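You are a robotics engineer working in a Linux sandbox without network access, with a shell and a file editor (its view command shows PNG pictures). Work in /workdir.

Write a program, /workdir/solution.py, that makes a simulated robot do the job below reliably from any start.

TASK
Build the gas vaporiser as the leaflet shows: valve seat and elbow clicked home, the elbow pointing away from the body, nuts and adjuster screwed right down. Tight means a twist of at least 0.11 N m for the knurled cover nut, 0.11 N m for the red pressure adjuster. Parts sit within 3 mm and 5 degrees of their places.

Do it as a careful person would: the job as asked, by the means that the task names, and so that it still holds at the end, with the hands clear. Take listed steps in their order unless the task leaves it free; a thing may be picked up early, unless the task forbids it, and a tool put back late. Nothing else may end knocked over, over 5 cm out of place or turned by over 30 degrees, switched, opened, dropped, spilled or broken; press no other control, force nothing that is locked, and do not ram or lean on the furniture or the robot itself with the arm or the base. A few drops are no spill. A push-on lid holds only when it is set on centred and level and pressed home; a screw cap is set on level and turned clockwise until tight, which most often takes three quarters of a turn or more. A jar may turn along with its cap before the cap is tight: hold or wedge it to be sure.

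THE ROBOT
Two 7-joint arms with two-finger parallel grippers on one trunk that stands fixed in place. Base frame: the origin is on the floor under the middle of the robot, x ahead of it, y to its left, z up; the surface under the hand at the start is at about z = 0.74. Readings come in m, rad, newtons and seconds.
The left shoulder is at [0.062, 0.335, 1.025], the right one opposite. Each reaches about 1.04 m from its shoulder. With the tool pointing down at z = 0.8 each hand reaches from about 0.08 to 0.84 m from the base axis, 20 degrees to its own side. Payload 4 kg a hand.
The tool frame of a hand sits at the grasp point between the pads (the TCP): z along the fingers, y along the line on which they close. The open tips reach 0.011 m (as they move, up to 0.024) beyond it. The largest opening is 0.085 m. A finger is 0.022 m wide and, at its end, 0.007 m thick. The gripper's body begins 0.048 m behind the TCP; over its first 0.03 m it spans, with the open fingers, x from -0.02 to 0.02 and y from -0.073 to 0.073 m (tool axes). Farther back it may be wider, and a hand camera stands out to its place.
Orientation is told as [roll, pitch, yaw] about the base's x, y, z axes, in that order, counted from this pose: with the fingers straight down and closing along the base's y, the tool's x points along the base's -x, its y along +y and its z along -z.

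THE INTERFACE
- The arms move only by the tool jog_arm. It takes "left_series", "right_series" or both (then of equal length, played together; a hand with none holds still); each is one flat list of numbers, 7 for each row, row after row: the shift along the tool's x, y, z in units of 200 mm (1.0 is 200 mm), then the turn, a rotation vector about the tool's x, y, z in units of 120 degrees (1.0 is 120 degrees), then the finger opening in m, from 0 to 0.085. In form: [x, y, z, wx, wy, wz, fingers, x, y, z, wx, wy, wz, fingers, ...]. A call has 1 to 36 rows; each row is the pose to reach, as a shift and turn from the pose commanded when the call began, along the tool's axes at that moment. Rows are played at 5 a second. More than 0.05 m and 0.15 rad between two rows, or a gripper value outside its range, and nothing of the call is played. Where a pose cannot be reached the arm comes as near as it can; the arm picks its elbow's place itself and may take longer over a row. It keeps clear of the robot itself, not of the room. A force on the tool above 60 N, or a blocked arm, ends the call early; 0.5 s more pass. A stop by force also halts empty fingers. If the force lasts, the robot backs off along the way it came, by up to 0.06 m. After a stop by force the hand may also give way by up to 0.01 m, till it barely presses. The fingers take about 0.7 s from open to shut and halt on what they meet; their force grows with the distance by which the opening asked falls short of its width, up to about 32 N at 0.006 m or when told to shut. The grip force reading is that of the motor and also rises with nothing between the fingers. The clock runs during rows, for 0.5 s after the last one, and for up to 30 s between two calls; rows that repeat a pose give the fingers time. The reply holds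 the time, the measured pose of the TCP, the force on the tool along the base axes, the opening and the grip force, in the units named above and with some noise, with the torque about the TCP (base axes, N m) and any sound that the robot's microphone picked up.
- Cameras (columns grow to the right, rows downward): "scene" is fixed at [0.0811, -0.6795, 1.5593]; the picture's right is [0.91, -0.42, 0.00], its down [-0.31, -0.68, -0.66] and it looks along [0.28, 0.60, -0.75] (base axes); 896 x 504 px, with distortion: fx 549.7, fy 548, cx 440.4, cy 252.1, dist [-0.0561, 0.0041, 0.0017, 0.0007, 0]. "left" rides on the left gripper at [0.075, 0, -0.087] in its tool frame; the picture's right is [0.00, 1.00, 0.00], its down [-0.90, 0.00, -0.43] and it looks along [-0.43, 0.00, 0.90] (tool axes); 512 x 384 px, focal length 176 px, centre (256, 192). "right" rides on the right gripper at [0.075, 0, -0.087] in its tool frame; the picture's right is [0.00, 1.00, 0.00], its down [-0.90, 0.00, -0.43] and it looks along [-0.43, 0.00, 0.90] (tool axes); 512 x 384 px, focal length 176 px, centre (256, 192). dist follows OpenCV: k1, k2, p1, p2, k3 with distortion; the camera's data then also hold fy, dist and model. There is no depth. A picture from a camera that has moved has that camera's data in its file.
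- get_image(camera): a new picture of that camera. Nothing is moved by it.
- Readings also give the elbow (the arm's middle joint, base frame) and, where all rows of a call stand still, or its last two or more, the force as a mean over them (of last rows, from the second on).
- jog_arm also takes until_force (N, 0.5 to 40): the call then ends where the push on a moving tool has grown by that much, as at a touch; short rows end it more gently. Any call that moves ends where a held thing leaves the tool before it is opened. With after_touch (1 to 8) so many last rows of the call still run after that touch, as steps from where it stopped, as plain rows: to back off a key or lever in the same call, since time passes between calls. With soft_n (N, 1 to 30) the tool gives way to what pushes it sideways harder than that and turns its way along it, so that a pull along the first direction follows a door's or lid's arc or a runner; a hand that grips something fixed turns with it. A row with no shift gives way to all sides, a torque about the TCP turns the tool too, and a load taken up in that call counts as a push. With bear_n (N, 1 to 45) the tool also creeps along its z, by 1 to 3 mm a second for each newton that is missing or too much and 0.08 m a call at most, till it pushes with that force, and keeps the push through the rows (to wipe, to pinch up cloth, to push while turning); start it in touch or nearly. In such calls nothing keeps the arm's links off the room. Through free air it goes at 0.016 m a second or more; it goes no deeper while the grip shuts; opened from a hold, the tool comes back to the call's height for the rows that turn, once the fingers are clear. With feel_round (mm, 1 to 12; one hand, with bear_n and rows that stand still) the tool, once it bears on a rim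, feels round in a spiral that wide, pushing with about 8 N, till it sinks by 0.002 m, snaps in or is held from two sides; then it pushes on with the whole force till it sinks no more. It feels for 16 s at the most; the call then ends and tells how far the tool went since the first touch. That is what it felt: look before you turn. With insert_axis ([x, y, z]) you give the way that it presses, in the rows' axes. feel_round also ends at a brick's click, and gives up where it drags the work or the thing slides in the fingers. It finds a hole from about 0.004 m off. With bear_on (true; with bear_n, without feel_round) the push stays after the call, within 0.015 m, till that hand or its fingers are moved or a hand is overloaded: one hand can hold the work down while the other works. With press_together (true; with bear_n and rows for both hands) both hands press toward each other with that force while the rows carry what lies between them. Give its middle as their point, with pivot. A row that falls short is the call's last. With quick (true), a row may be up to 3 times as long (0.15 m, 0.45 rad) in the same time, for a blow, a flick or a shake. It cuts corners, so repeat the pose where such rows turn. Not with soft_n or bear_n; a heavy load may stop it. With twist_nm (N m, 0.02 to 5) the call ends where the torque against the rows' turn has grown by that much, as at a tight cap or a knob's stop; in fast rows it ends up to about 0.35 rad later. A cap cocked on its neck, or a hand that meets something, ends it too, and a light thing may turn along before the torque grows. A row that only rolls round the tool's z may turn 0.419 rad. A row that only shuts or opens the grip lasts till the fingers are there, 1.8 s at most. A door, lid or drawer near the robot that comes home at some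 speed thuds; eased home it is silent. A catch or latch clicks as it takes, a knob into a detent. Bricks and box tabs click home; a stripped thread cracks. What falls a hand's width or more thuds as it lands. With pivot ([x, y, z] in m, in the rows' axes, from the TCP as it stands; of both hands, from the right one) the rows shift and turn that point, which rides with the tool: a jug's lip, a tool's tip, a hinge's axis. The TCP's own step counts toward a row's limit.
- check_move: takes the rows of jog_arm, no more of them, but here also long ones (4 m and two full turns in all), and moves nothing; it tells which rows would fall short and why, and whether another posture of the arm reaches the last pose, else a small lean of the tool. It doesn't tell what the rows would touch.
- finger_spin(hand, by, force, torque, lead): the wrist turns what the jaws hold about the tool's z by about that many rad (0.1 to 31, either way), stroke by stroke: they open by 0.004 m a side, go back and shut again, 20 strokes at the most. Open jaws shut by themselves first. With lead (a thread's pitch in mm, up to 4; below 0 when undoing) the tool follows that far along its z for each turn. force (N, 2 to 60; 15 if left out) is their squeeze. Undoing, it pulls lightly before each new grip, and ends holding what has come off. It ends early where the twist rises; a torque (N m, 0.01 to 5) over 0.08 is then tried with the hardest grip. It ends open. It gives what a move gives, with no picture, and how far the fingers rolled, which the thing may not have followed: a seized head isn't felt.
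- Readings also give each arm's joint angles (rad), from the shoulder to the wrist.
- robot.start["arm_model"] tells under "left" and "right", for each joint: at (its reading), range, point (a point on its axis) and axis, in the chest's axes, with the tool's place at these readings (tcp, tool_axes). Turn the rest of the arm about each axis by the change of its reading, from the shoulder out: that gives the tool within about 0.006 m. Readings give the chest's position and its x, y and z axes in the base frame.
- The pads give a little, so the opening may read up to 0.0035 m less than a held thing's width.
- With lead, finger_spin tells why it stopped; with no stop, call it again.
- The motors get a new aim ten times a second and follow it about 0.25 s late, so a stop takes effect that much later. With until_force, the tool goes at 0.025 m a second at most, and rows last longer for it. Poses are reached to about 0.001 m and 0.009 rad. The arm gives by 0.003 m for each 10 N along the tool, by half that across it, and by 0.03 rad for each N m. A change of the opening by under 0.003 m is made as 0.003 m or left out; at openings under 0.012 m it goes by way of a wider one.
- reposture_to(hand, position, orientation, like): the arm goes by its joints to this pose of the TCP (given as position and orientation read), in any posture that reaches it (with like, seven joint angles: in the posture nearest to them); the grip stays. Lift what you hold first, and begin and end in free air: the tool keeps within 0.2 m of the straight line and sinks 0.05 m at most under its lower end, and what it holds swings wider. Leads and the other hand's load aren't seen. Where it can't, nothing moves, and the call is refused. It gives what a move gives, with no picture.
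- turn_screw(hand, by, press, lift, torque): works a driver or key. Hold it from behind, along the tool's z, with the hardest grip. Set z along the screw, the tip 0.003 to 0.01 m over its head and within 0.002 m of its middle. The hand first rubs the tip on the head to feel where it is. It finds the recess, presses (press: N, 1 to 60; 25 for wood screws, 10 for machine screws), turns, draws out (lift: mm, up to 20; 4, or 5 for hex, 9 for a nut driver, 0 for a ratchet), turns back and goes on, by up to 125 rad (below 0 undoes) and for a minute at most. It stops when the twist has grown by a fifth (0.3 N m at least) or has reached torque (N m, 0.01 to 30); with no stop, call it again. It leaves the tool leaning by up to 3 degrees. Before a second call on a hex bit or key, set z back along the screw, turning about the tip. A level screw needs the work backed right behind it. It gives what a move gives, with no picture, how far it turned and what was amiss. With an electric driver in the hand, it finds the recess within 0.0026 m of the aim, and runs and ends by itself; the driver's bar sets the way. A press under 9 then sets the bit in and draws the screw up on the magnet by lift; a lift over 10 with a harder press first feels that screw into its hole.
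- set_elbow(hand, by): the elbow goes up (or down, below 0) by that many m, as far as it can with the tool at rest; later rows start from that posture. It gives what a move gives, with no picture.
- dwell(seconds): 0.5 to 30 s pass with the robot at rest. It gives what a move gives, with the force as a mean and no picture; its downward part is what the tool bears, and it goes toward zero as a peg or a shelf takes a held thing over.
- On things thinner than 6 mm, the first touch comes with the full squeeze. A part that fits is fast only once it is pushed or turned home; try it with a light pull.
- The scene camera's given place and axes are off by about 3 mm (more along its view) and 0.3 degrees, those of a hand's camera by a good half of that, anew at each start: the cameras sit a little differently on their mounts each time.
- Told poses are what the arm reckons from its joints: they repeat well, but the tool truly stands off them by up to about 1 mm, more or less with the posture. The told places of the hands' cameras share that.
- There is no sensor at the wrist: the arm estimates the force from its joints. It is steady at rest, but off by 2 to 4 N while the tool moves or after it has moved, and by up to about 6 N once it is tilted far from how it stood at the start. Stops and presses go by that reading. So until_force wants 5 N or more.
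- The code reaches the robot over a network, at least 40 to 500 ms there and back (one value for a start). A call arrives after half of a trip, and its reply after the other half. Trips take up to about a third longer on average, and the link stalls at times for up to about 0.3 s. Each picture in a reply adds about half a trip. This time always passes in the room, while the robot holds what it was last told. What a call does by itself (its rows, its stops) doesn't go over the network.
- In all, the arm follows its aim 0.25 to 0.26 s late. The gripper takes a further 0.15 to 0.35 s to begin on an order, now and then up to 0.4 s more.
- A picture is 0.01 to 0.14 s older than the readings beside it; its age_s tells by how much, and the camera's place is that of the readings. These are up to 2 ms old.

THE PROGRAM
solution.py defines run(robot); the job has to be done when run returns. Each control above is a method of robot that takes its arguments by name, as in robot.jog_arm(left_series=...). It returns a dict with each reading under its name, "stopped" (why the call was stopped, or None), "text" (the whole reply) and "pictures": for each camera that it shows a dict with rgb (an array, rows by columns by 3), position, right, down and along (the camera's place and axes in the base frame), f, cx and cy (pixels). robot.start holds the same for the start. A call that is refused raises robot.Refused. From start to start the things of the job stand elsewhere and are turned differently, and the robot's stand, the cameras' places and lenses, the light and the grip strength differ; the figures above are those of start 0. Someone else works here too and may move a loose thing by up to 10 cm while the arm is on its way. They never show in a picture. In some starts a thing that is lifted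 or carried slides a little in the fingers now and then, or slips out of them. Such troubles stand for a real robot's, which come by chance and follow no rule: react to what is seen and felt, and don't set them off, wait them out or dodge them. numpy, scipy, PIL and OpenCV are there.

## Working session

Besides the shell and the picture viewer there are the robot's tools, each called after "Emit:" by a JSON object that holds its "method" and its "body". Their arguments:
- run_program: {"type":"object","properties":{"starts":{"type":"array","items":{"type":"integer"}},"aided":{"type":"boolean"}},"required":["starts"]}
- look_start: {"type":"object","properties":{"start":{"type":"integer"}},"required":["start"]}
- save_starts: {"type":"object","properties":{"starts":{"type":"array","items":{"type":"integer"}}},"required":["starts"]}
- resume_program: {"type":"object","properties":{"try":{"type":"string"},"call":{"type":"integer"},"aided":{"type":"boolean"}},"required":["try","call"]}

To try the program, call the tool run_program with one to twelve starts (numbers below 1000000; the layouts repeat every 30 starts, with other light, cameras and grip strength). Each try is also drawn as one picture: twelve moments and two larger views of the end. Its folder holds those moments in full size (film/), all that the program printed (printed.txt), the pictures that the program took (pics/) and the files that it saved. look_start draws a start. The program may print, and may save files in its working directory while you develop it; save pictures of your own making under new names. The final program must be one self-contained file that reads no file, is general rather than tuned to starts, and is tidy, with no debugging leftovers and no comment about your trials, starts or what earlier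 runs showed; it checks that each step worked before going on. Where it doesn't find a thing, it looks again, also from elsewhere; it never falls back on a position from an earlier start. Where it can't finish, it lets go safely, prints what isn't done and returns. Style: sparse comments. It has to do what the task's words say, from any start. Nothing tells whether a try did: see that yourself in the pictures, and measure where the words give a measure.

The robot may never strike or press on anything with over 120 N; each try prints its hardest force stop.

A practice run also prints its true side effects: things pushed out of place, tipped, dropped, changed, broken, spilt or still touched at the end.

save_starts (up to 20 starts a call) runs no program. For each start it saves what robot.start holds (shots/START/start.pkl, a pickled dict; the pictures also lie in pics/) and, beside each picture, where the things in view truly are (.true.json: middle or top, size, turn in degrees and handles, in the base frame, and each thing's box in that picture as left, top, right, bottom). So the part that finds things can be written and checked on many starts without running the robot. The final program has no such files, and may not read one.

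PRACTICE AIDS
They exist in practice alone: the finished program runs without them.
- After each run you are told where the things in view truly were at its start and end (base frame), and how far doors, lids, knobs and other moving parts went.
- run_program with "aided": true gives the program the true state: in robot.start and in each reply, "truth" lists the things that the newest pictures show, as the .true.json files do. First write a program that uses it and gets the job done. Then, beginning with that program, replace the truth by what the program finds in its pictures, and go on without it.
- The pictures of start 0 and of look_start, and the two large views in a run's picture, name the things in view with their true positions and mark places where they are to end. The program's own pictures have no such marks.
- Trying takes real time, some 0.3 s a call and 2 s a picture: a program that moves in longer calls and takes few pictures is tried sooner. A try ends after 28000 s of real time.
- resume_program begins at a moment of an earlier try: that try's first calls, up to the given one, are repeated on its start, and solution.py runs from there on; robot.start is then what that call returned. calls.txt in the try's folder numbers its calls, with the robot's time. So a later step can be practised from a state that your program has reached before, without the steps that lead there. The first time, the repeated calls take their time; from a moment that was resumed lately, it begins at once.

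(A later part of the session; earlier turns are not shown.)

Emit:
{"method": "run_program", "body": {"starts": [213,214,215,216,217,218,219,220,221,222,223,224]}}

```text
start 213: the program ran to its end; ended at 1661 s after 495 calls; force stops 0; side effects: none; picture: runs/042_start213/film.png
truly, at the start (base frame, m): vaporiser body middle [0.514, 0.04, 0.768], turned -92.0 degrees; bronze filter thimble middle [0.609, 0.237, 0.751], turned 152.0 degrees; valve rocker middle [0.659, 0.358, 0.745], turned 72.0 degrees; orange bossed diaphragm middle [0.342, 0.06, 0.749], turned -178.0 degrees; blue main spring middle [0.44, 0.311, 0.755], turned -2.0 degrees; nylon spring seat middle [0.355, 0.239, 0.747], turned -144.0 degrees; black tower cover middle [0.565, -0.167, 0.764], turned 140.0 degrees; brass valve seat middle [0.547, 0.228, 0.748], turned 89.0 degrees; knurled cover nut middle [0.447, -0.095, 0.746], turned 35.0 degrees; knurled cover nut middle [0.348, -0.141, 0.746], turned -16.0 degrees; knurled cover nut middle [0.291, -0.178, 0.746], turned 130.0 degrees; knurled cover nut middle [0.333, -0.266, 0.746], turned -84.0 degrees; red pressure adjuster middle [0.626, -0.007, 0.751], turned -5.0 degrees; green outlet elbow middle [0.468, -0.296, 0.751], turned -59.0 degrees; vaporiser leaflet middle [0.802, 0.062, 0.873], turned -84.0 degrees
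truly, at the end (base frame, m): vaporiser body middle [0.517, 0.039, 0.768], turned -95.0 degrees; orange bossed diaphragm middle [0.506, 0.044, 0.787], turned -152.0 degrees; blue main spring middle [0.506, 0.044, 0.797], turned -85.0 degrees; nylon spring seat middle [0.506, 0.043, 0.813], turned -163.0 degrees; black tower cover middle [0.506, 0.044, 0.806], turned 175.0 degrees; knurled cover nut middle [0.548, -0.006, 0.796], turned 18.0 degrees; knurled cover nut middle [0.463, 0.093, 0.797], turned -14.0 degrees; knurled cover nut middle [0.555, 0.086, 0.796], turned 136.0 degrees; knurled cover nut middle [0.456, 0.002, 0.797], turned -76.0 degrees; red pressure adjuster middle [0.506, 0.044, 0.832], turned 8.0 degrees; green outlet elbow middle [0.498, -0.049, 0.78], turned -94.0 degrees; length of timber middle [0.84, 0.52, 0.759], turned -86.0 degrees
Trying again: the fingers missed the filter
Trying again: the spring has slid in the fingers
Trying again: the spring has slid in the fingers

start 214: the program ran to its end; ended at 1642 s after 415 calls; force stops 0; side effects: none; picture: runs/042_start214/film.png
truly, at the start (base frame, m): vaporiser body middle [0.519, 0.017, 0.768], turned -80.0 degrees; bronze filter thimble middle [0.333, 0.321, 0.751], turned 50.0 degrees; valve rocker middle [0.326, 0.218, 0.745], turned -39.0 degrees; orange bossed diaphragm middle [0.616, 0.333, 0.749], turned -86.0 degrees; blue main spring middle [0.336, -0.066, 0.755], turned 20.0 degrees; nylon spring seat middle [0.417, 0.251, 0.747], turned -12.0 degrees; black tower cover middle [0.52, -0.238, 0.764], turned -91.0 degrees; brass valve seat middle [0.536, 0.168, 0.748], turned -143.0 degrees; knurled cover nut middle [0.399, -0.065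, 0.746], turned 55.0 degrees; knurled cover nut middle [0.332, -0.218, 0.746], turned 88.0 degrees; knurled cover nut middle [0.371, -0.142, 0.746], turned 106.0 degrees; knurled cover nut middle [0.419, -0.253, 0.746], turned -82.0 degrees; red pressure adjuster middle [0.64, -0.128, 0.751], turned 144.0 degrees; green outlet elbow middle [0.62, -0.307, 0.751], turned -66.0 degrees; vaporiser leaflet middle [0.801, -0.041, 0.873], turned -89.0 degrees
truly, at the end (base frame, m): vaporiser body middle [0.519, 0.015, 0.768], turned -81.0 degrees; orange bossed diaphragm middle [0.507, 0.017, 0.787], turned -122.0 degrees; blue main spring middle [0.507, 0.017, 0.797], turned 14.0 degrees; nylon spring seat middle [0.507, 0.017, 0.813], turned -21.0 degrees; black tower cover middle [0.507, 0.017, 0.806], turned -81.0 degrees; knurled cover nut middle [0.559, -0.021, 0.796], turned 31.0 degrees; knurled cover nut middle [0.468, -0.035, 0.796], turned 91.0 degrees; knurled cover nut middle [0.454, 0.056, 0.796], turned 108.0 degrees; knurled cover nut middle [0.545, 0.07, 0.796], turned -89.0 degrees; red pressure adjuster middle [0.507, 0.017, 0.832], turned 168.0 degrees; green outlet elbow middle [0.521, -0.075, 0.78], turned -81.0 degrees; length of timber middle [0.84, 0.47, 0.759], turned -86.0 degrees

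start 215: the program ran to its end; ended at 1699 s after 529 calls; force stops 0; side effects: none; picture: runs/042_start215/film.png
truly, at the start (base frame, m): vaporiser body middle [0.422, -0.019, 0.768], turned -84.0 degrees; bronze filter thimble middle [0.302, 0.428, 0.751], turned 145.0 degrees; valve rocker middle [0.491, 0.15, 0.745], turned -30.0 degrees; orange bossed diaphragm middle [0.333, 0.18, 0.749], turned -141.0 degrees; blue main spring middle [0.502, 0.243, 0.755], turned 158.0 degrees; nylon spring seat middle [0.542, 0.299, 0.747], turned 160.0 degrees; black tower cover middle [0.536, -0.209, 0.764], turned -78.0 degrees; brass valve seat middle [0.561, 0.155, 0.748], turned 90.0 degrees; knurled cover nut middle [0.289, -0.098, 0.746], turned -157.0 degrees; knurled cover nut middle [0.267, -0.184, 0.746], turned -115.0 degrees; knurled cover nut middle [0.335, -0.184, 0.746], turned -13.0 degrees; knurled cover nut middle [0.308, -0.249, 0.746], turned -67.0 degrees; red pressure adjuster middle [0.534, 0.031, 0.751], turned -118.0 degrees; green outlet elbow middle [0.418, -0.257, 0.751], turned 90.0 degrees; vaporiser leaflet middle [0.74, -0.048, 0.873], turned -96.0 degrees
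truly, at the end (base frame, m): vaporiser body middle [0.423, -0.02, 0.768], turned -84.0 degrees; orange bossed diaphragm middle [0.411, -0.017, 0.787], turned -150.0 degrees; blue main spring middle [0.41, -0.017, 0.797], turned 118.0 degrees; nylon spring seat middle [0.411, -0.017, 0.813], turned 170.0 degrees; black tower cover middle [0.412, -0.017, 0.806], turned -84.0 degrees; knurled cover nut middle [0.462, -0.058, 0.796], turned 178.0 degrees; knurled cover nut middle [0.452, 0.034, 0.796], turned -117.0 degrees; knurled cover nut middle [0.361, 0.024, 0.797], turned 1.0 degrees; knurled cover nut middle [0.37, -0.067, 0.797], turned -64.0 degrees; red pressure adjuster middle [0.412, -0.017, 0.832], turned -92.0 degrees; green outlet elbow middle [0.421, -0.11, 0.78], turned -86.0 degrees; length of timber middle [0.79, 0.47, 0.759], turned -86.0 degrees
Trying again: the spring seat slipped out of the fingers

start 216: the program ran to its end; ended at 1649 s after 430 calls; force stops 0; side effects: none; picture: runs/042_start216/film.png
truly, at the start (base frame, m): vaporiser body middle [0.557, 0.157, 0.768], turned -84.0 degrees; bronze filter thimble middle [0.47, 0.549, 0.751], turned -140.0 degrees; valve rocker middle [0.495, 0.312, 0.745], turned -152.0 degrees; orange bossed diaphragm middle [0.355, 0.079, 0.749], turned 45.0 degrees; blue main spring middle [0.527, 0.385, 0.755], turned -80.0 degrees; nylon spring seat middle [0.354, 0.337, 0.747], turned 77.0 degrees; black tower cover middle [0.676, -0.169, 0.764], turned -82.0 degrees; brass valve seat middle [0.562, 0.305, 0.748], turned 54.0 degrees; knurled cover nut middle [0.572, -0.021, 0.746], turned -138.0 degrees; knurled cover nut middle [0.568, -0.095, 0.746], turned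 16.0 degrees; knurled cover nut middle [0.477, -0.132, 0.746], turned -156.0 degrees; knurled cover nut middle [0.54, -0.212, 0.746], turned -48.0 degrees; red pressure adjuster middle [0.502, 0.048, 0.751], turned 97.0 degrees; green outlet elbow middle [0.599, -0.304, 0.751], turned 144.0 degrees; vaporiser leaflet middle [0.792, 0.152, 0.873], turned -97.0 degrees
truly, at the end (base frame, m): vaporiser body middle [0.556, 0.155, 0.768], turned -88.0 degrees; nylon spring seat middle [0.545, 0.158, 0.813], turned 50.0 degrees; black tower cover middle [0.545, 0.158, 0.806], turned 2.0 degrees; knurled cover nut middle [0.592, 0.114, 0.796], turned -152.0 degrees; knurled cover nut middle [0.497, 0.203, 0.796], turned 39.0 degrees; knurled cover nut middle [0.589, 0.206, 0.796], turned -143.0 degrees; knurled cover nut middle [0.5, 0.111, 0.796], turned -53.0 degrees; red pressure adjuster middle [0.545, 0.158, 0.832], turned 146.0 degrees; green outlet elbow middle [0.548, 0.065, 0.78], turned -87.0 degrees

start 217: the program ran to its end; ended at 1637 s after 462 calls; force stops 0; side effects: none; picture: runs/042_start217/film.png
truly, at the start (base frame, m): vaporiser body middle [0.473, 0.101, 0.768], turned -91.0 degrees; bronze filter thimble middle [0.47, 0.371, 0.751], turned -45.0 degrees; valve rocker middle [0.409, 0.53, 0.745], turned -141.0 degrees; orange bossed diaphragm middle [0.27, 0.083, 0.749], turned -96.0 degrees; blue main spring middle [0.562, 0.269, 0.755], turned -31.0 degrees; nylon spring seat middle [0.359, 0.265, 0.747], turned -28.0 degrees; black tower cover middle [0.52, -0.107, 0.764], turned 25.0 degrees; brass valve seat middle [0.503, 0.28, 0.748], turned 49.0 degrees; knurled cover nut middle [0.367,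 0.002, 0.746], turned -37.0 degrees; knurled cover nut middle [0.334, -0.121, 0.746], turned 71.0 degrees; knurled cover nut middle [0.403, -0.2, 0.746], turned -32.0 degrees; knurled cover nut middle [0.485, -0.228, 0.746], turned -138.0 degrees; red pressure adjuster middle [0.561, 0.0, 0.751], turned 80.0 degrees; green outlet elbow middle [0.468, -0.327, 0.751], turned 4.0 degrees; vaporiser leaflet middle [0.737, -0.003, 0.873], turned -90.0 degrees
truly, at the end (base frame, m): vaporiser body middle [0.473, 0.102, 0.768], turned -93.0 degrees; nylon spring seat middle [0.461, 0.107, 0.813], turned -46.0 degrees; black tower cover middle [0.462, 0.107, 0.806], turned 87.0 degrees; knurled cover nut middle [0.505, 0.058, 0.796], turned -41.0 degrees; knurled cover nut middle [0.418, 0.155, 0.796], turned 79.0 degrees; knurled cover nut middle [0.51, 0.15, 0.796], turned -11.0 degrees; knurled cover nut middle [0.413, 0.063, 0.796], turned -134.0 degrees; red pressure adjuster middle [0.462, 0.107, 0.832], turned 95.0 degrees; green outlet elbow middle [0.457, 0.013, 0.78], turned -93.0 degrees; length of timber middle [0.79, 0.57, 0.759], turned -86.0 degrees
Trying again: the fingers missed the filter

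start 218: the program ran to its end; ended at 1587 s after 448 calls; force stops 0; side effects: none; picture: runs/042_start218/film.png
truly, at the start (base frame, m): vaporiser body middle [0.567, -0.004, 0.768], turned -90.0 degrees; bronze filter thimble middle [0.554, 0.163, 0.751], turned 73.0 degrees; valve rocker middle [0.415, 0.33, 0.745], turned 68.0 degrees; orange bossed diaphragm middle [0.414, 0.166, 0.749], turned -111.0 degrees; blue main spring middle [0.654, 0.307, 0.755], turned 150.0 degrees; nylon spring seat middle [0.598, 0.202, 0.747], turned -67.0 degrees; black tower cover middle [0.602, -0.208, 0.764], turned -95.0 degrees; brass valve seat middle [0.663, 0.171, 0.748], turned -86.0 degrees; knurled cover nut middle [0.448, -0.097, 0.746], turned -99.0 degrees; knurled cover nut middle [0.372, -0.073, 0.746], turned 97.0 degrees; knurled cover nut middle [0.376, -0.221, 0.746], turned 74.0 degrees; knurled cover nut middle [0.495, -0.265, 0.746], turned -26.0 degrees; red pressure adjuster middle [0.647, 0.018, 0.751], turned 118.0 degrees; green outlet elbow middle [0.606, -0.372, 0.751], turned 0.0 degrees; vaporiser leaflet middle [0.815, 0.013, 0.873], turned -92.0 degrees
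truly, at the end (base frame, m): vaporiser body middle [0.568, -0.006, 0.768], turned -94.0 degrees; orange bossed diaphragm middle [0.557, -0.001, 0.787], turned -112.0 degrees; blue main spring middle [0.557, -0.001, 0.797], turned 116.0 degrees; nylon spring seat middle [0.556, -0.001, 0.813], turned -62.0 degrees; black tower cover middle [0.557, -0.001, 0.806], turned -94.0 degrees; knurled cover nut middle [0.599, -0.05, 0.796], turned -114.0 degrees; knurled cover nut middle [0.513, 0.048, 0.796], turned 94.0 degrees; knurled cover nut middle [0.508, -0.044, 0.797], turned 72.0 degrees; knurled cover nut middle [0.605, 0.042, 0.796], turned -14.0 degrees; red pressure adjuster middle [0.557, -0.001, 0.832], turned 132.0 degrees; green outlet elbow middle [0.55, -0.094, 0.78], turned -94.0 degrees

start 219: the program ran to its end; ended at 1509 s after 410 calls; force stops 0; side effects: none; picture: runs/042_start219/film.png
truly, at the start (base frame, m): vaporiser body middle [0.466, 0.096, 0.768], turned -90.0 degrees; bronze filter thimble middle [0.5, 0.22, 0.751], turned 59.0 degrees; valve rocker middle [0.4, 0.31, 0.745], turned 109.0 degrees; orange bossed diaphragm middle [0.308, 0.153, 0.749], turned 95.0 degrees; blue main spring middle [0.498, 0.409, 0.755], turned 94.0 degrees; nylon spring seat middle [0.311, 0.42, 0.747], turned -65.0 degrees; black tower cover middle [0.52, -0.133, 0.764], turned 176.0 degrees; brass valve seat middle [0.596, 0.192, 0.748], turned -88.0 degrees; knurled cover nut middle [0.423, -0.065, 0.746], turned -141.0 degrees; knurled cover nut middle [0.375, -0.037, 0.746], turned 100.0 degrees; knurled cover nut middle [0.332, -0.155, 0.746], turned -66.0 degrees; knurled cover nut middle [0.38, -0.238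, 0.746], turned 150.0 degrees; red pressure adjuster middle [0.583, 0.085, 0.751], turned -29.0 degrees; green outlet elbow middle [0.479, -0.29, 0.756], turned -40.0 degrees; vaporiser leaflet middle [0.719, 0.129, 0.873], turned -89.0 degrees
truly, at the end (base frame, m): vaporiser body middle [0.468, 0.095, 0.768], turned -94.0 degrees; nylon spring seat middle [0.457, 0.1, 0.813], turned -114.0 degrees; black tower cover middle [0.457, 0.1, 0.806], turned 176.0 degrees; knurled cover nut middle [0.414, 0.149, 0.796], turned -142.0 degrees; knurled cover nut middle [0.5, 0.051, 0.796], turned 92.0 degrees; knurled cover nut middle [0.506, 0.143, 0.796], turned -70.0 degrees; knurled cover nut middle [0.408, 0.057, 0.796], turned 156.0 degrees; red pressure adjuster middle [0.457, 0.1, 0.832], turned -19.0 degrees; green outlet elbow middle [0.451, 0.007, 0.78], turned -94.0 degrees; length of timber middle [0.79, 0.57, 0.759], turned -86.0 degrees

start 220: the program ran to its end; ended at 1625 s after 446 calls; force stops 0; side effects: none; picture: runs/042_start220/film.png
truly, at the start (base frame, m): vaporiser body middle [0.566, 0.096, 0.768], turned -90.0 degrees; bronze filter thimble middle [0.709, 0.494, 0.751], turned 107.0 degrees; valve rocker middle [0.684, 0.156, 0.745], turned -101.0 degrees; orange bossed diaphragm middle [0.45, 0.274, 0.749], turned 148.0 degrees; blue main spring middle [0.588, 0.367, 0.755], turned 141.0 degrees; nylon spring seat middle [0.347, 0.269, 0.747], turned -11.0 degrees; black tower cover middle [0.723, -0.227, 0.764], turned 68.0 degrees; brass valve seat middle [0.672, 0.096, 0.748], turned -107.0 degrees; knurled cover nut middle [0.601, -0.031, 0.746], turned -163.0 degrees; knurled cover nut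 middle [0.379, 0.03, 0.746], turned 90.0 degrees; knurled cover nut middle [0.5, -0.166, 0.746], turned 6.0 degrees; knurled cover nut middle [0.373, -0.165, 0.746], turned -99.0 degrees; red pressure adjuster middle [0.681, 0.034, 0.751], turned -173.0 degrees; green outlet elbow middle [0.563, -0.282, 0.751], turned -71.0 degrees; vaporiser leaflet middle [0.834, 0.132, 0.873], turned -86.0 degrees
truly, at the end (base frame, m): vaporiser body middle [0.565, 0.095, 0.768], turned -93.0 degrees; nylon spring seat middle [0.553, 0.099, 0.813], turned -14.0 degrees; black tower cover middle [0.554, 0.1, 0.806], turned 87.0 degrees; knurled cover nut middle [0.597, 0.051, 0.796], turned -177.0 degrees; knurled cover nut middle [0.51, 0.148, 0.797], turned 108.0 degrees; knurled cover nut middle [0.602, 0.143, 0.796], turned 16.0 degrees; knurled cover nut middle [0.505, 0.056, 0.797], turned -101.0 degrees; red pressure adjuster middle [0.554, 0.1, 0.832], turned -173.0 degrees; green outlet elbow middle [0.548, 0.006, 0.78], turned -93.0 degrees

start 221: the program ran to its end; ended at 1656 s after 426 calls; force stops 0; side effects: none; picture: runs/042_start221/film.png
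truly, at the start (base frame, m): vaporiser body middle [0.562, -0.03, 0.768], turned -59.0 degrees; bronze filter thimble middle [0.75, 0.204, 0.751], turned -177.0 degrees; valve rocker middle [0.462, 0.207, 0.745], turned -176.0 degrees; orange bossed diaphragm middle [0.754, 0.32, 0.749], turned 103.0 degrees; blue main spring middle [0.737, 0.01, 0.755], turned -166.0 degrees; nylon spring seat middle [0.628, 0.178, 0.747], turned -21.0 degrees; black tower cover middle [0.692, -0.354, 0.764], turned -127.0 degrees; brass valve seat middle [0.71, 0.125, 0.748], turned -151.0 degrees; knurled cover nut middle [0.423, -0.119, 0.746], turned 142.0 degrees; knurled cover nut middle [0.402, -0.171, 0.746], turned 107.0 degrees; knurled cover nut middle [0.457, -0.254, 0.746], turned -110.0 degrees; knurled cover nut middle [0.395, -0.261, 0.746], turned -64.0 degrees; red pressure adjuster middle [0.657, -0.209, 0.751], turned 106.0 degrees; green outlet elbow middle [0.451, -0.385, 0.751], turned -7.0 degrees
truly, at the end (base frame, m): vaporiser body middle [0.561, -0.029, 0.768], turned -63.0 degrees; orange bossed diaphragm middle [0.549, -0.031, 0.787], turned 71.0 degrees; blue main spring middle [0.549, -0.031, 0.797], turned 177.0 degrees; nylon spring seat middle [0.549, -0.03, 0.813], turned -53.0 degrees; black tower cover middle [0.549, -0.031, 0.806], turned -153.0 degrees; knurled cover nut middle [0.611, -0.05, 0.796], turned 124.0 degrees; knurled cover nut middle [0.487, -0.011, 0.796], turned 110.0 degrees; knurled cover nut middle [0.569, 0.031, 0.796], turned -109.0 degrees; knurled cover nut middle [0.529, -0.093, 0.797], turned -66.0 degrees; red pressure adjuster middle [0.549, -0.031, 0.832], turned 136.0 degrees; green outlet elbow middle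 [0.592, -0.114, 0.78], turned -62.0 degrees

start 222: the program ran to its end; ended at 1542 s after 415 calls; force stops 0; side effects: none; picture: runs/042_start222/film.png
truly, at the start (base frame, m): vaporiser body middle [0.485, -0.053, 0.768], turned -85.0 degrees; bronze filter thimble middle [0.593, 0.018, 0.751], turned -56.0 degrees; valve rocker middle [0.309, 0.047, 0.745], turned -112.0 degrees; orange bossed diaphragm middle [0.569, 0.204, 0.749], turned 70.0 degrees; blue main spring middle [0.364, 0.085, 0.755], turned -175.0 degrees; nylon spring seat middle [0.401, 0.213, 0.747], turned 70.0 degrees; black tower cover middle [0.55, -0.256, 0.764], turned 133.0 degrees; brass valve seat middle [0.515, 0.075, 0.748], turned 47.0 degrees; knurled cover nut middle [0.36, -0.185, 0.746], turned 54.0 degrees; knurled cover nut middle [0.418, -0.192, 0.746], turned -8.0 degrees; knurled cover nut middle [0.394, -0.401, 0.746], turned -26.0 degrees; knurled cover nut middle [0.444, -0.386, 0.746], turned -9.0 degrees; red pressure adjuster middle [0.655, -0.106, 0.751], turned -53.0 degrees; green outlet elbow middle [0.428, -0.28, 0.751], turned 78.0 degrees; vaporiser leaflet middle [0.796, -0.05, 0.873], turned -90.0 degrees
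truly, at the end (base frame, m): vaporiser body middle [0.484, -0.051, 0.768], turned -89.0 degrees; orange bossed diaphragm middle [0.473, -0.048, 0.787], turned 70.0 degrees; blue main spring middle [0.473, -0.048, 0.797], turned -174.0 degrees; nylon spring seat middle [0.473, -0.048, 0.813], turned 40.0 degrees; black tower cover middle [0.473, -0.047, 0.806], turned -179.0 degrees; knurled cover nut middle [0.426, -0.003, 0.796], turned 54.0 degrees; knurled cover nut middle [0.52, -0.092, 0.797], turned -6.0 degrees; knurled cover nut middle [0.428, -0.095, 0.796], turned 2.0 degrees; knurled cover nut middle [0.518, 0.0, 0.796], turned 27.0 degrees; red pressure adjuster middle [0.473, -0.047, 0.832], turned -34.0 degrees; green outlet elbow middle [0.475, -0.141, 0.78], turned -87.0 degrees; length of timber middle [0.84, 0.42, 0.759], turned -86.0 degrees

start 223: the program ran to its end; ended at 1546 s after 435 calls; force stops 0; side effects: none; picture: runs/042_start223/film.png
truly, at the start (base frame, m): vaporiser body middle [0.493, 0.05, 0.768], turned -89.0 degrees; bronze filter thimble middle [0.456, 0.209, 0.751], turned 139.0 degrees; valve rocker middle [0.333, 0.434, 0.745], turned -17.0 degrees; orange bossed diaphragm middle [0.652, 0.404, 0.749], turned -88.0 degrees; blue main spring middle [0.568, 0.233, 0.755], turned 32.0 degrees; nylon spring seat middle [0.308, 0.179, 0.747], turned 140.0 degrees; black tower cover middle [0.594, -0.195, 0.764], turned 93.0 degrees; brass valve seat middle [0.606, 0.166, 0.748], turned 39.0 degrees; knurled cover nut middle [0.334, 0.032, 0.746], turned 21.0 degrees; knurled cover nut middle [0.359, -0.113, 0.746], turned -67.0 degrees; knurled cover nut middle [0.456, -0.082, 0.746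], turned 125.0 degrees; knurled cover nut middle [0.483, -0.203, 0.746], turned -131.0 degrees; red pressure adjuster middle [0.637, 0.102, 0.751], turned -59.0 degrees; green outlet elbow middle [0.591, -0.316, 0.751], turned 125.0 degrees; vaporiser leaflet middle [0.792, 0.026, 0.873], turned -95.0 degrees
truly, at the end (base frame, m): vaporiser body middle [0.492, 0.048, 0.768], turned -89.0 degrees; nylon spring seat middle [0.48, 0.052, 0.813], turned 141.0 degrees; black tower cover middle [0.481, 0.052, 0.806], turned 91.0 degrees; knurled cover nut middle [0.434, 0.097, 0.796], turned 24.0 degrees; knurled cover nut middle [0.526, 0.099, 0.796], turned -53.0 degrees; knurled cover nut middle [0.527, 0.007, 0.796], turned 111.0 degrees; knurled cover nut middle [0.435, 0.005, 0.797], turned -132.0 degrees; red pressure adjuster middle [0.481, 0.052, 0.832], turned -53.0 degrees; green outlet elbow middle [0.482, -0.042, 0.78], turned -89.0 degrees; length of timber middle [0.84, 0.52, 0.759], turned -86.0 degrees

start 224: the program ran to its end; ended at 1632 s after 479 calls; force stops 0; side effects: none; picture: runs/042_start224/film.png
truly, at the start (base frame, m): vaporiser body middle [0.455, 0.05, 0.768], turned -96.0 degrees; bronze filter thimble middle [0.705, 0.185, 0.751], turned -25.0 degrees; valve rocker middle [0.283, 0.172, 0.745], turned -105.0 degrees; orange bossed diaphragm middle [0.478, 0.258, 0.749], turned 169.0 degrees; blue main spring middle [0.345, 0.077, 0.755], turned -86.0 degrees; nylon spring seat middle [0.319, 0.335, 0.747], turned 135.0 degrees; black tower cover middle [0.487, -0.265, 0.764], turned -92.0 degrees; brass valve seat middle [0.567, 0.074, 0.748], turned 99.0 degrees; knurled cover nut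 middle [0.284, -0.007, 0.746], turned -163.0 degrees; knurled cover nut middle [0.327, -0.207, 0.746], turned 137.0 degrees; knurled cover nut middle [0.292, -0.326, 0.746], turned -105.0 degrees; knurled cover nut middle [0.37, -0.371, 0.746], turned 59.0 degrees; red pressure adjuster middle [0.552, -0.092, 0.751], turned 79.0 degrees; green outlet elbow middle [0.478, -0.418, 0.751], turned -11.0 degrees; vaporiser leaflet middle [0.754, -0.069, 0.873], turned -96.0 degrees
truly, at the end (base frame, m): vaporiser body middle [0.455, 0.05, 0.768], turned -99.0 degrees; orange bossed diaphragm middle [0.444, 0.055, 0.787], turned 144.0 degrees; blue main spring middle [0.444, 0.056, 0.797], turned -81.0 degrees; nylon spring seat middle [0.444, 0.056, 0.813], turned 95.0 degrees; black tower cover middle [0.444, 0.055, 0.806], turned -100.0 degrees; knurled cover nut middle [0.482, 0.003, 0.796], turned 163.0 degrees; knurled cover nut middle [0.406, 0.108, 0.796], turned 149.0 degrees; knurled cover nut middle [0.497, 0.093, 0.796], turned -110.0 degrees; knurled cover nut middle [0.391, 0.018, 0.796], turned 102.0 degrees; red pressure adjuster middle [0.444, 0.055, 0.832], turned 103.0 degrees; green outlet elbow middle [0.428, -0.037, 0.78], turned -100.0 degrees; length of timber middle [0.79, 0.47, 0.759], turned -86.0 degrees
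```

```bash
cd /workdir && md5sum solution.py runs/042_start213/solution.py keep/v4.py && for r in runs/042*; do echo "${r: -3}: $(tr '\n' ';' < $r/printed.txt)"; done; cat dev/last.py | head -20; python dev/inner.py '042*' && cp v/a.png v/inner42.png; python dev/last.py '042*' && cp v/a.png v/last42.png; ls -la v/*42.png
```

```text
92ddbe086c64d0d8ee1a762039b15947  solution.py
92ddbe086c64d0d8ee1a762039b15947  runs/042_start213/solution.py
92ddbe086c64d0d8ee1a762039b15947  keep/v4.py
213: Trying again: the fingers missed the filter;Trying again: the spring has slid in the fingers;Trying again: the spring has slid in the fingers;
214: 
215: Trying again: the spring seat slipped out of the fingers;
216: 
217: Trying again: the fingers missed the filter;
218: 
219: 
220: 
221: 
222: 
223: 
224: 
import sys,glob,cv2,json,re,numpy as np
ims=[]
for r in sorted(glob.glob('/workdir/runs/'+sys.argv[1])):
    f=sorted(glob.glob(r+'/pics/*.png'),key=lambda f:int(re.search(r'(\d+)_\w+.png',f).group(1)))[-int(sys.argv[2]) if len(sys.argv)>2 else -1]
    im=cv2.imread(f)[0:300,96:416]; im=cv2.resize(im,(320,300)); cv2.putText(im,r.split('start')[1],(4,18),0,0.6,(255,255,255),2); ims.append(im)
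while len(ims)%4: ims.append(ims[0]*0)
cv2.imwrite('/workdir/v/a.png',np.vstack([np.hstack(ims[i:i+4]) for i in range(0,len(ims),4)]))
tart213 [-0.2  0. ] -0.3; tart214 [ 0.5 -0.2] -0.3; tart215 [-1.9  0.9] -0.2; tart216 [-0.5 -0.2] 0.6; tart217 [-0.4 -0.5] 0.1; tart218 [-0.3  0.1] -0.2; tart219 [-0.7 -0.1] 0.6; tart220 [-1.7 -0.6] -0.8; tart221 [-0.1  0.3] -0.7; tart222 [1.2 0.1] -0.3; tart223 [-0.1  0.3] -0.5; tart224 [-0.3  0.4] 0.3; -rw-r--r-- 1 agent agent 1242698 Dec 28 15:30 v/inner42.png
-rw-r--r-- 1 agent agent 1558745 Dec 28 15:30 v/last42.png
```

View /workdir/v/inner42.png

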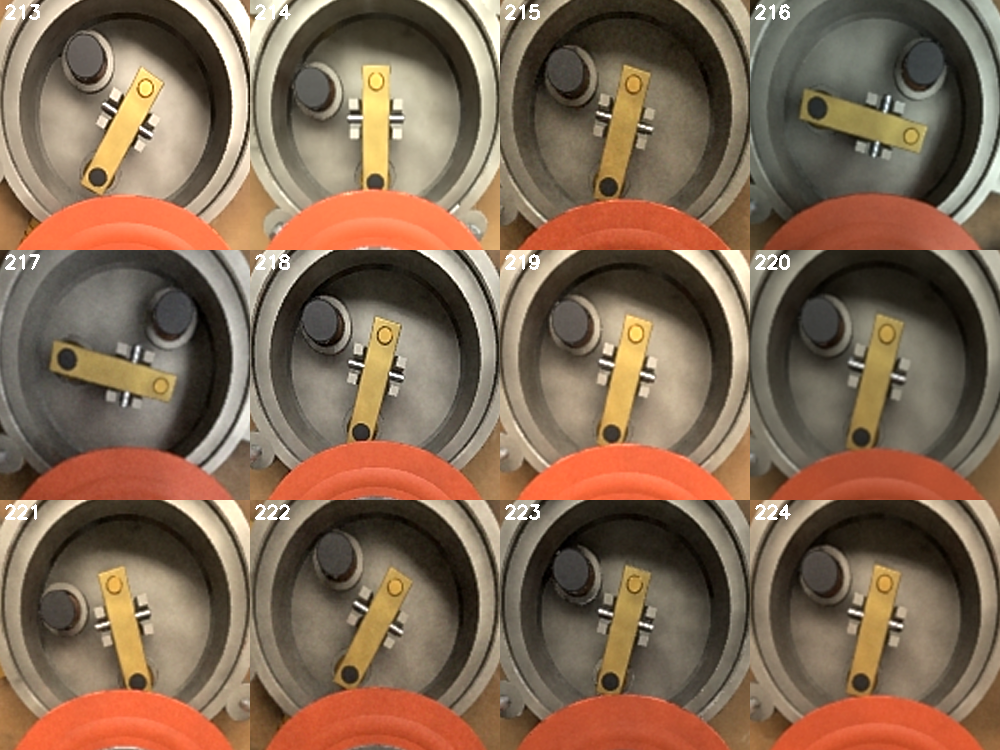

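View /workdir/v/last42.png

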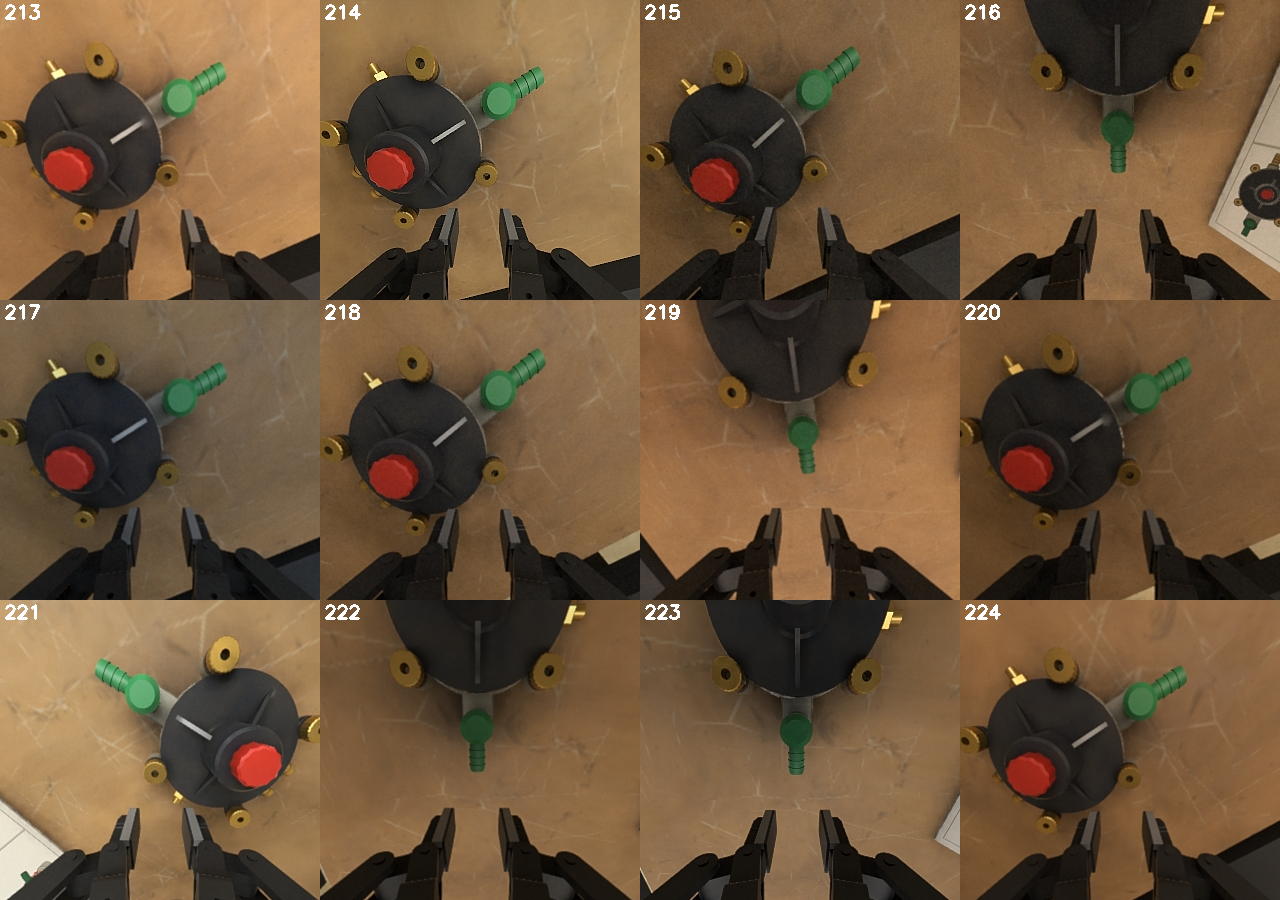

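```bash
cd /workdir && cat dev/inner.py | cut -c1-220; grep -n "def screw_down" -A32 solution.py; grep -n "def click_home" -A26 solution.py
```

```text
# for each run: last picture in which the open chamber is seen before the diaphragm hides it
exec(open('/workdir/dev/off.py').read())
ims=[]
for r in sorted(glob.glob('/workdir/runs/'+sys.argv[1])):
    fs=sorted(glob.glob(r+'/pics/*_left.png')+glob.glob(r+'/pics/*_right.png'),key=lambda f:int(re.search(r'(\d+)_\w+.png',f).group(1)))
    V=[]
    for f in fs[:220]:
        j=json.load(open(f[:-3]+'json')); j['rgb']=cv2.imread(f)[:,:,::-1].copy(); V.append(View(j,0.03,np.zeros(6)))
    b=Bench(); b.body=b.find_body([Patches(v) for v in V[2:9]]); best=None
    for v in V[14:]:
        if norm((v.camera.p-b.body.p)[:2])>0.1: continue
        place=b.body@STEPS[2].place(STEPS[2].rest)
        body,s0=fit([v],body_shape('empty'),search(v,body_shape('empty'),b.body,0.006,rad([-3,0,3]))[0],[2e-3,2e-3,0,0,0,.03]); place=body@STEPS[2].place(STEPS[2].rest)
        pose,s=fit([v],ROCKER.shape,place,[1e-3,1e-3,0,0,0,.03])
        P=Patches(v) if s>0.4 else None
        if s>0.4 and (P.share(P.has('brass glint'),pose@np.array([(x,0,0.01) for x in np.arange(-0.012,0.026,0.002)])) or 0)>0.7 and (P.share(P.has('red'),body@(ring(0,0,41,38)[0]*MM)) or 0)<0.4 and s0>0.4 and norm(pose.
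    if best is None: print(r,'no view'); continue
    v,body,d,a=best; print(r[-7:],d.round(1),round(a,1),end='; ')
    im=draw(v,None,body,r=176*0.06/(v.camera.p[2]-TABLE-0.04),size=250,centre=body@(0,0,0.03)); cv2.putText(im,r.split('start')[1],(4,18),0,0.6,(255,255,255),2); ims.append(im)
cv2.imwrite('/workdir/v/a.png',grid(ims,min(len(ims),5 if len(ims)<11 else 4)))
2000:    def screw_down(self, arm, step):
2001-        """Runs the thread down two turns at a time, the hand going down with it, till it is tight."""
2002-        travel = (step.rest - step.home) / MM / step.lead
2003-        limit, doubts = max(self.turns, travel) + 4, 0
2004-        if arm.opening > 0 or arm.width < step.kind.width / 2:
2005-            self.regrip(arm, step)
2006-        while self.turns < limit and doubts < 3:
2007-            rolled, seated = arm.spin(4 * np.pi, 0.08, step.lead)
2008-            self.turns += max(0.25, rolled / (2 * np.pi))
2009-            self.seat.p[2] = step.rest + self.hold.pose.p[2] - 0.7 * step.lead * MM * min(self.turns, travel)
2010-            if arm.width < step.kind.width / 2 or (seated and self.turns < travel - 2.5):
2011-                doubts += 1
2012-                self.regrip(arm, step)
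2013-                continue
2014-            arm.go(Pose(at_height(arm.aim.p, TABLE + self.seat.p[2]), down(yaw_of(arm.aim.R))))
2015-            if seated and self.tighten(arm, step):
2016-                return arm.rise(0.04)
2017-        if not self.holds_fast(arm, step):
2018-            self.take_out(arm, step, 'does not take the thread')
2019-        raise Setback(f'the {step.kind.name} does not come down tight')
2020-
2021-    def install(self):
2022-        step = self.step
2023-        if self.seat is None:
2024-            self.put_in(step)
2025-        if step.lead:
2026-            self.screw_down(self.active, step)
2027-        elif step.clicks:
2028-            self.click_home(self.active, step)
2029-        self.bench.done.append(step)
2030-        self.seat = None
2031-
2032-    def recover(self, error):
1970:    def click_home(self, arm, step):
1971-        """Presses on the part with shut fingers. If no click is heard, a light pull tells whether it holds."""
1972-        top = self.bench.body @ step.place(step.rest + step.kind.height + tip_reach(0))
1973-        press = min((top @ Pose((0, 0, 0), down(side)) for side in (0, np.pi)),
1974-                    key=lambda pose: self.cost(arm, pose, 0, body=False) + abs(arm.winding(pose) - arm.winding(arm.aim)))
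1975-        self.travel(arm, press, 0, descend=False)
1976-        arm.grip(0)
1977-        arm.feel(press.shifted(-0.008 * EZ), 6, 0.002)
1978-        if abs(arm.tool.p[2] - press.p[2]) < 0.004:
1979-            for force in (32, 40, 45):
1980-                arm.bear(force)
1981-                if self.clicks:
1982-                    break
1983-            arm.ease()
1984-        arm.rise(0.04)
1985-        if not self.clicks:
1986-            if not self.holds_fast(arm, step):
1987-                self.take_out(arm, step, 'did not click')
1988-            arm.release(0.005)
1989-            arm.rise(0.04)
1990-
1991-    def tighten(self, arm, step):
1992-        """Gives the thread a last turn while pressing the body to the table, then tries the twist."""
1993-        arm.grip(0)
1994-        arm.bear(8)
1995-        arm.play([arm.aim @ Pose((0, 0, 0), rz(rad(a))) for a in (0, 3, 6, 9, 12, 12)], bear_n=8)
1996-        arm.ease()
```

```bash
cd /workdir && sed -n 1991,1999p solution.py; grep -n "def spin" -A8 solution.py | tail -6; for r in runs/042*; do echo -n "${r: -3}: spins $(grep -c finger_spin $r/calls.txt) calls $(wc -l < $r/calls.txt); "; done; echo; md5sum solution.py
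```

```text
    def tighten(self, arm, step):
        """Gives the thread a last turn while pressing the body to the table, then tries the twist."""
        arm.grip(0)
        arm.bear(8)
        arm.play([arm.aim @ Pose((0, 0, 0), rz(rad(a))) for a in (0, 3, 6, 9, 12, 12)], bear_n=8)
        arm.ease()
        arm.grip(step.kind.width + 0.008)
        return arm.spin(0.2, 0.13, step.lead)[1] and arm.width > step.kind.width / 2

794-        stopped = self.call(self.robot.finger_spin, hand=self.name, by=by, force=20, torque=torque, lead=lead)
795-        self.aim, self.opening = self.tool, self.width
796-        rolled = re.search(r'fingers rolled: (-?[\d.]+)', self.job.reading['text'])
797-        return float(rolled.group(1)) if rolled else 0.0, 'twist' in (stopped or '')
798-
799-    def repose(self, pose, like=None):
213: spins 22 calls 495; 214: spins 21 calls 415; 215: spins 22 calls 529; 216: spins 22 calls 430; 217: spins 22 calls 462; 218: spins 23 calls 448; 219: spins 23 calls 410; 220: spins 23 calls 446; 221: spins 21 calls 426; 222: spins 20 calls 415; 223: spins 21 calls 435; 224: spins 22 calls 479; 
92ddbe086c64d0d8ee1a762039b15947  solution.py
```

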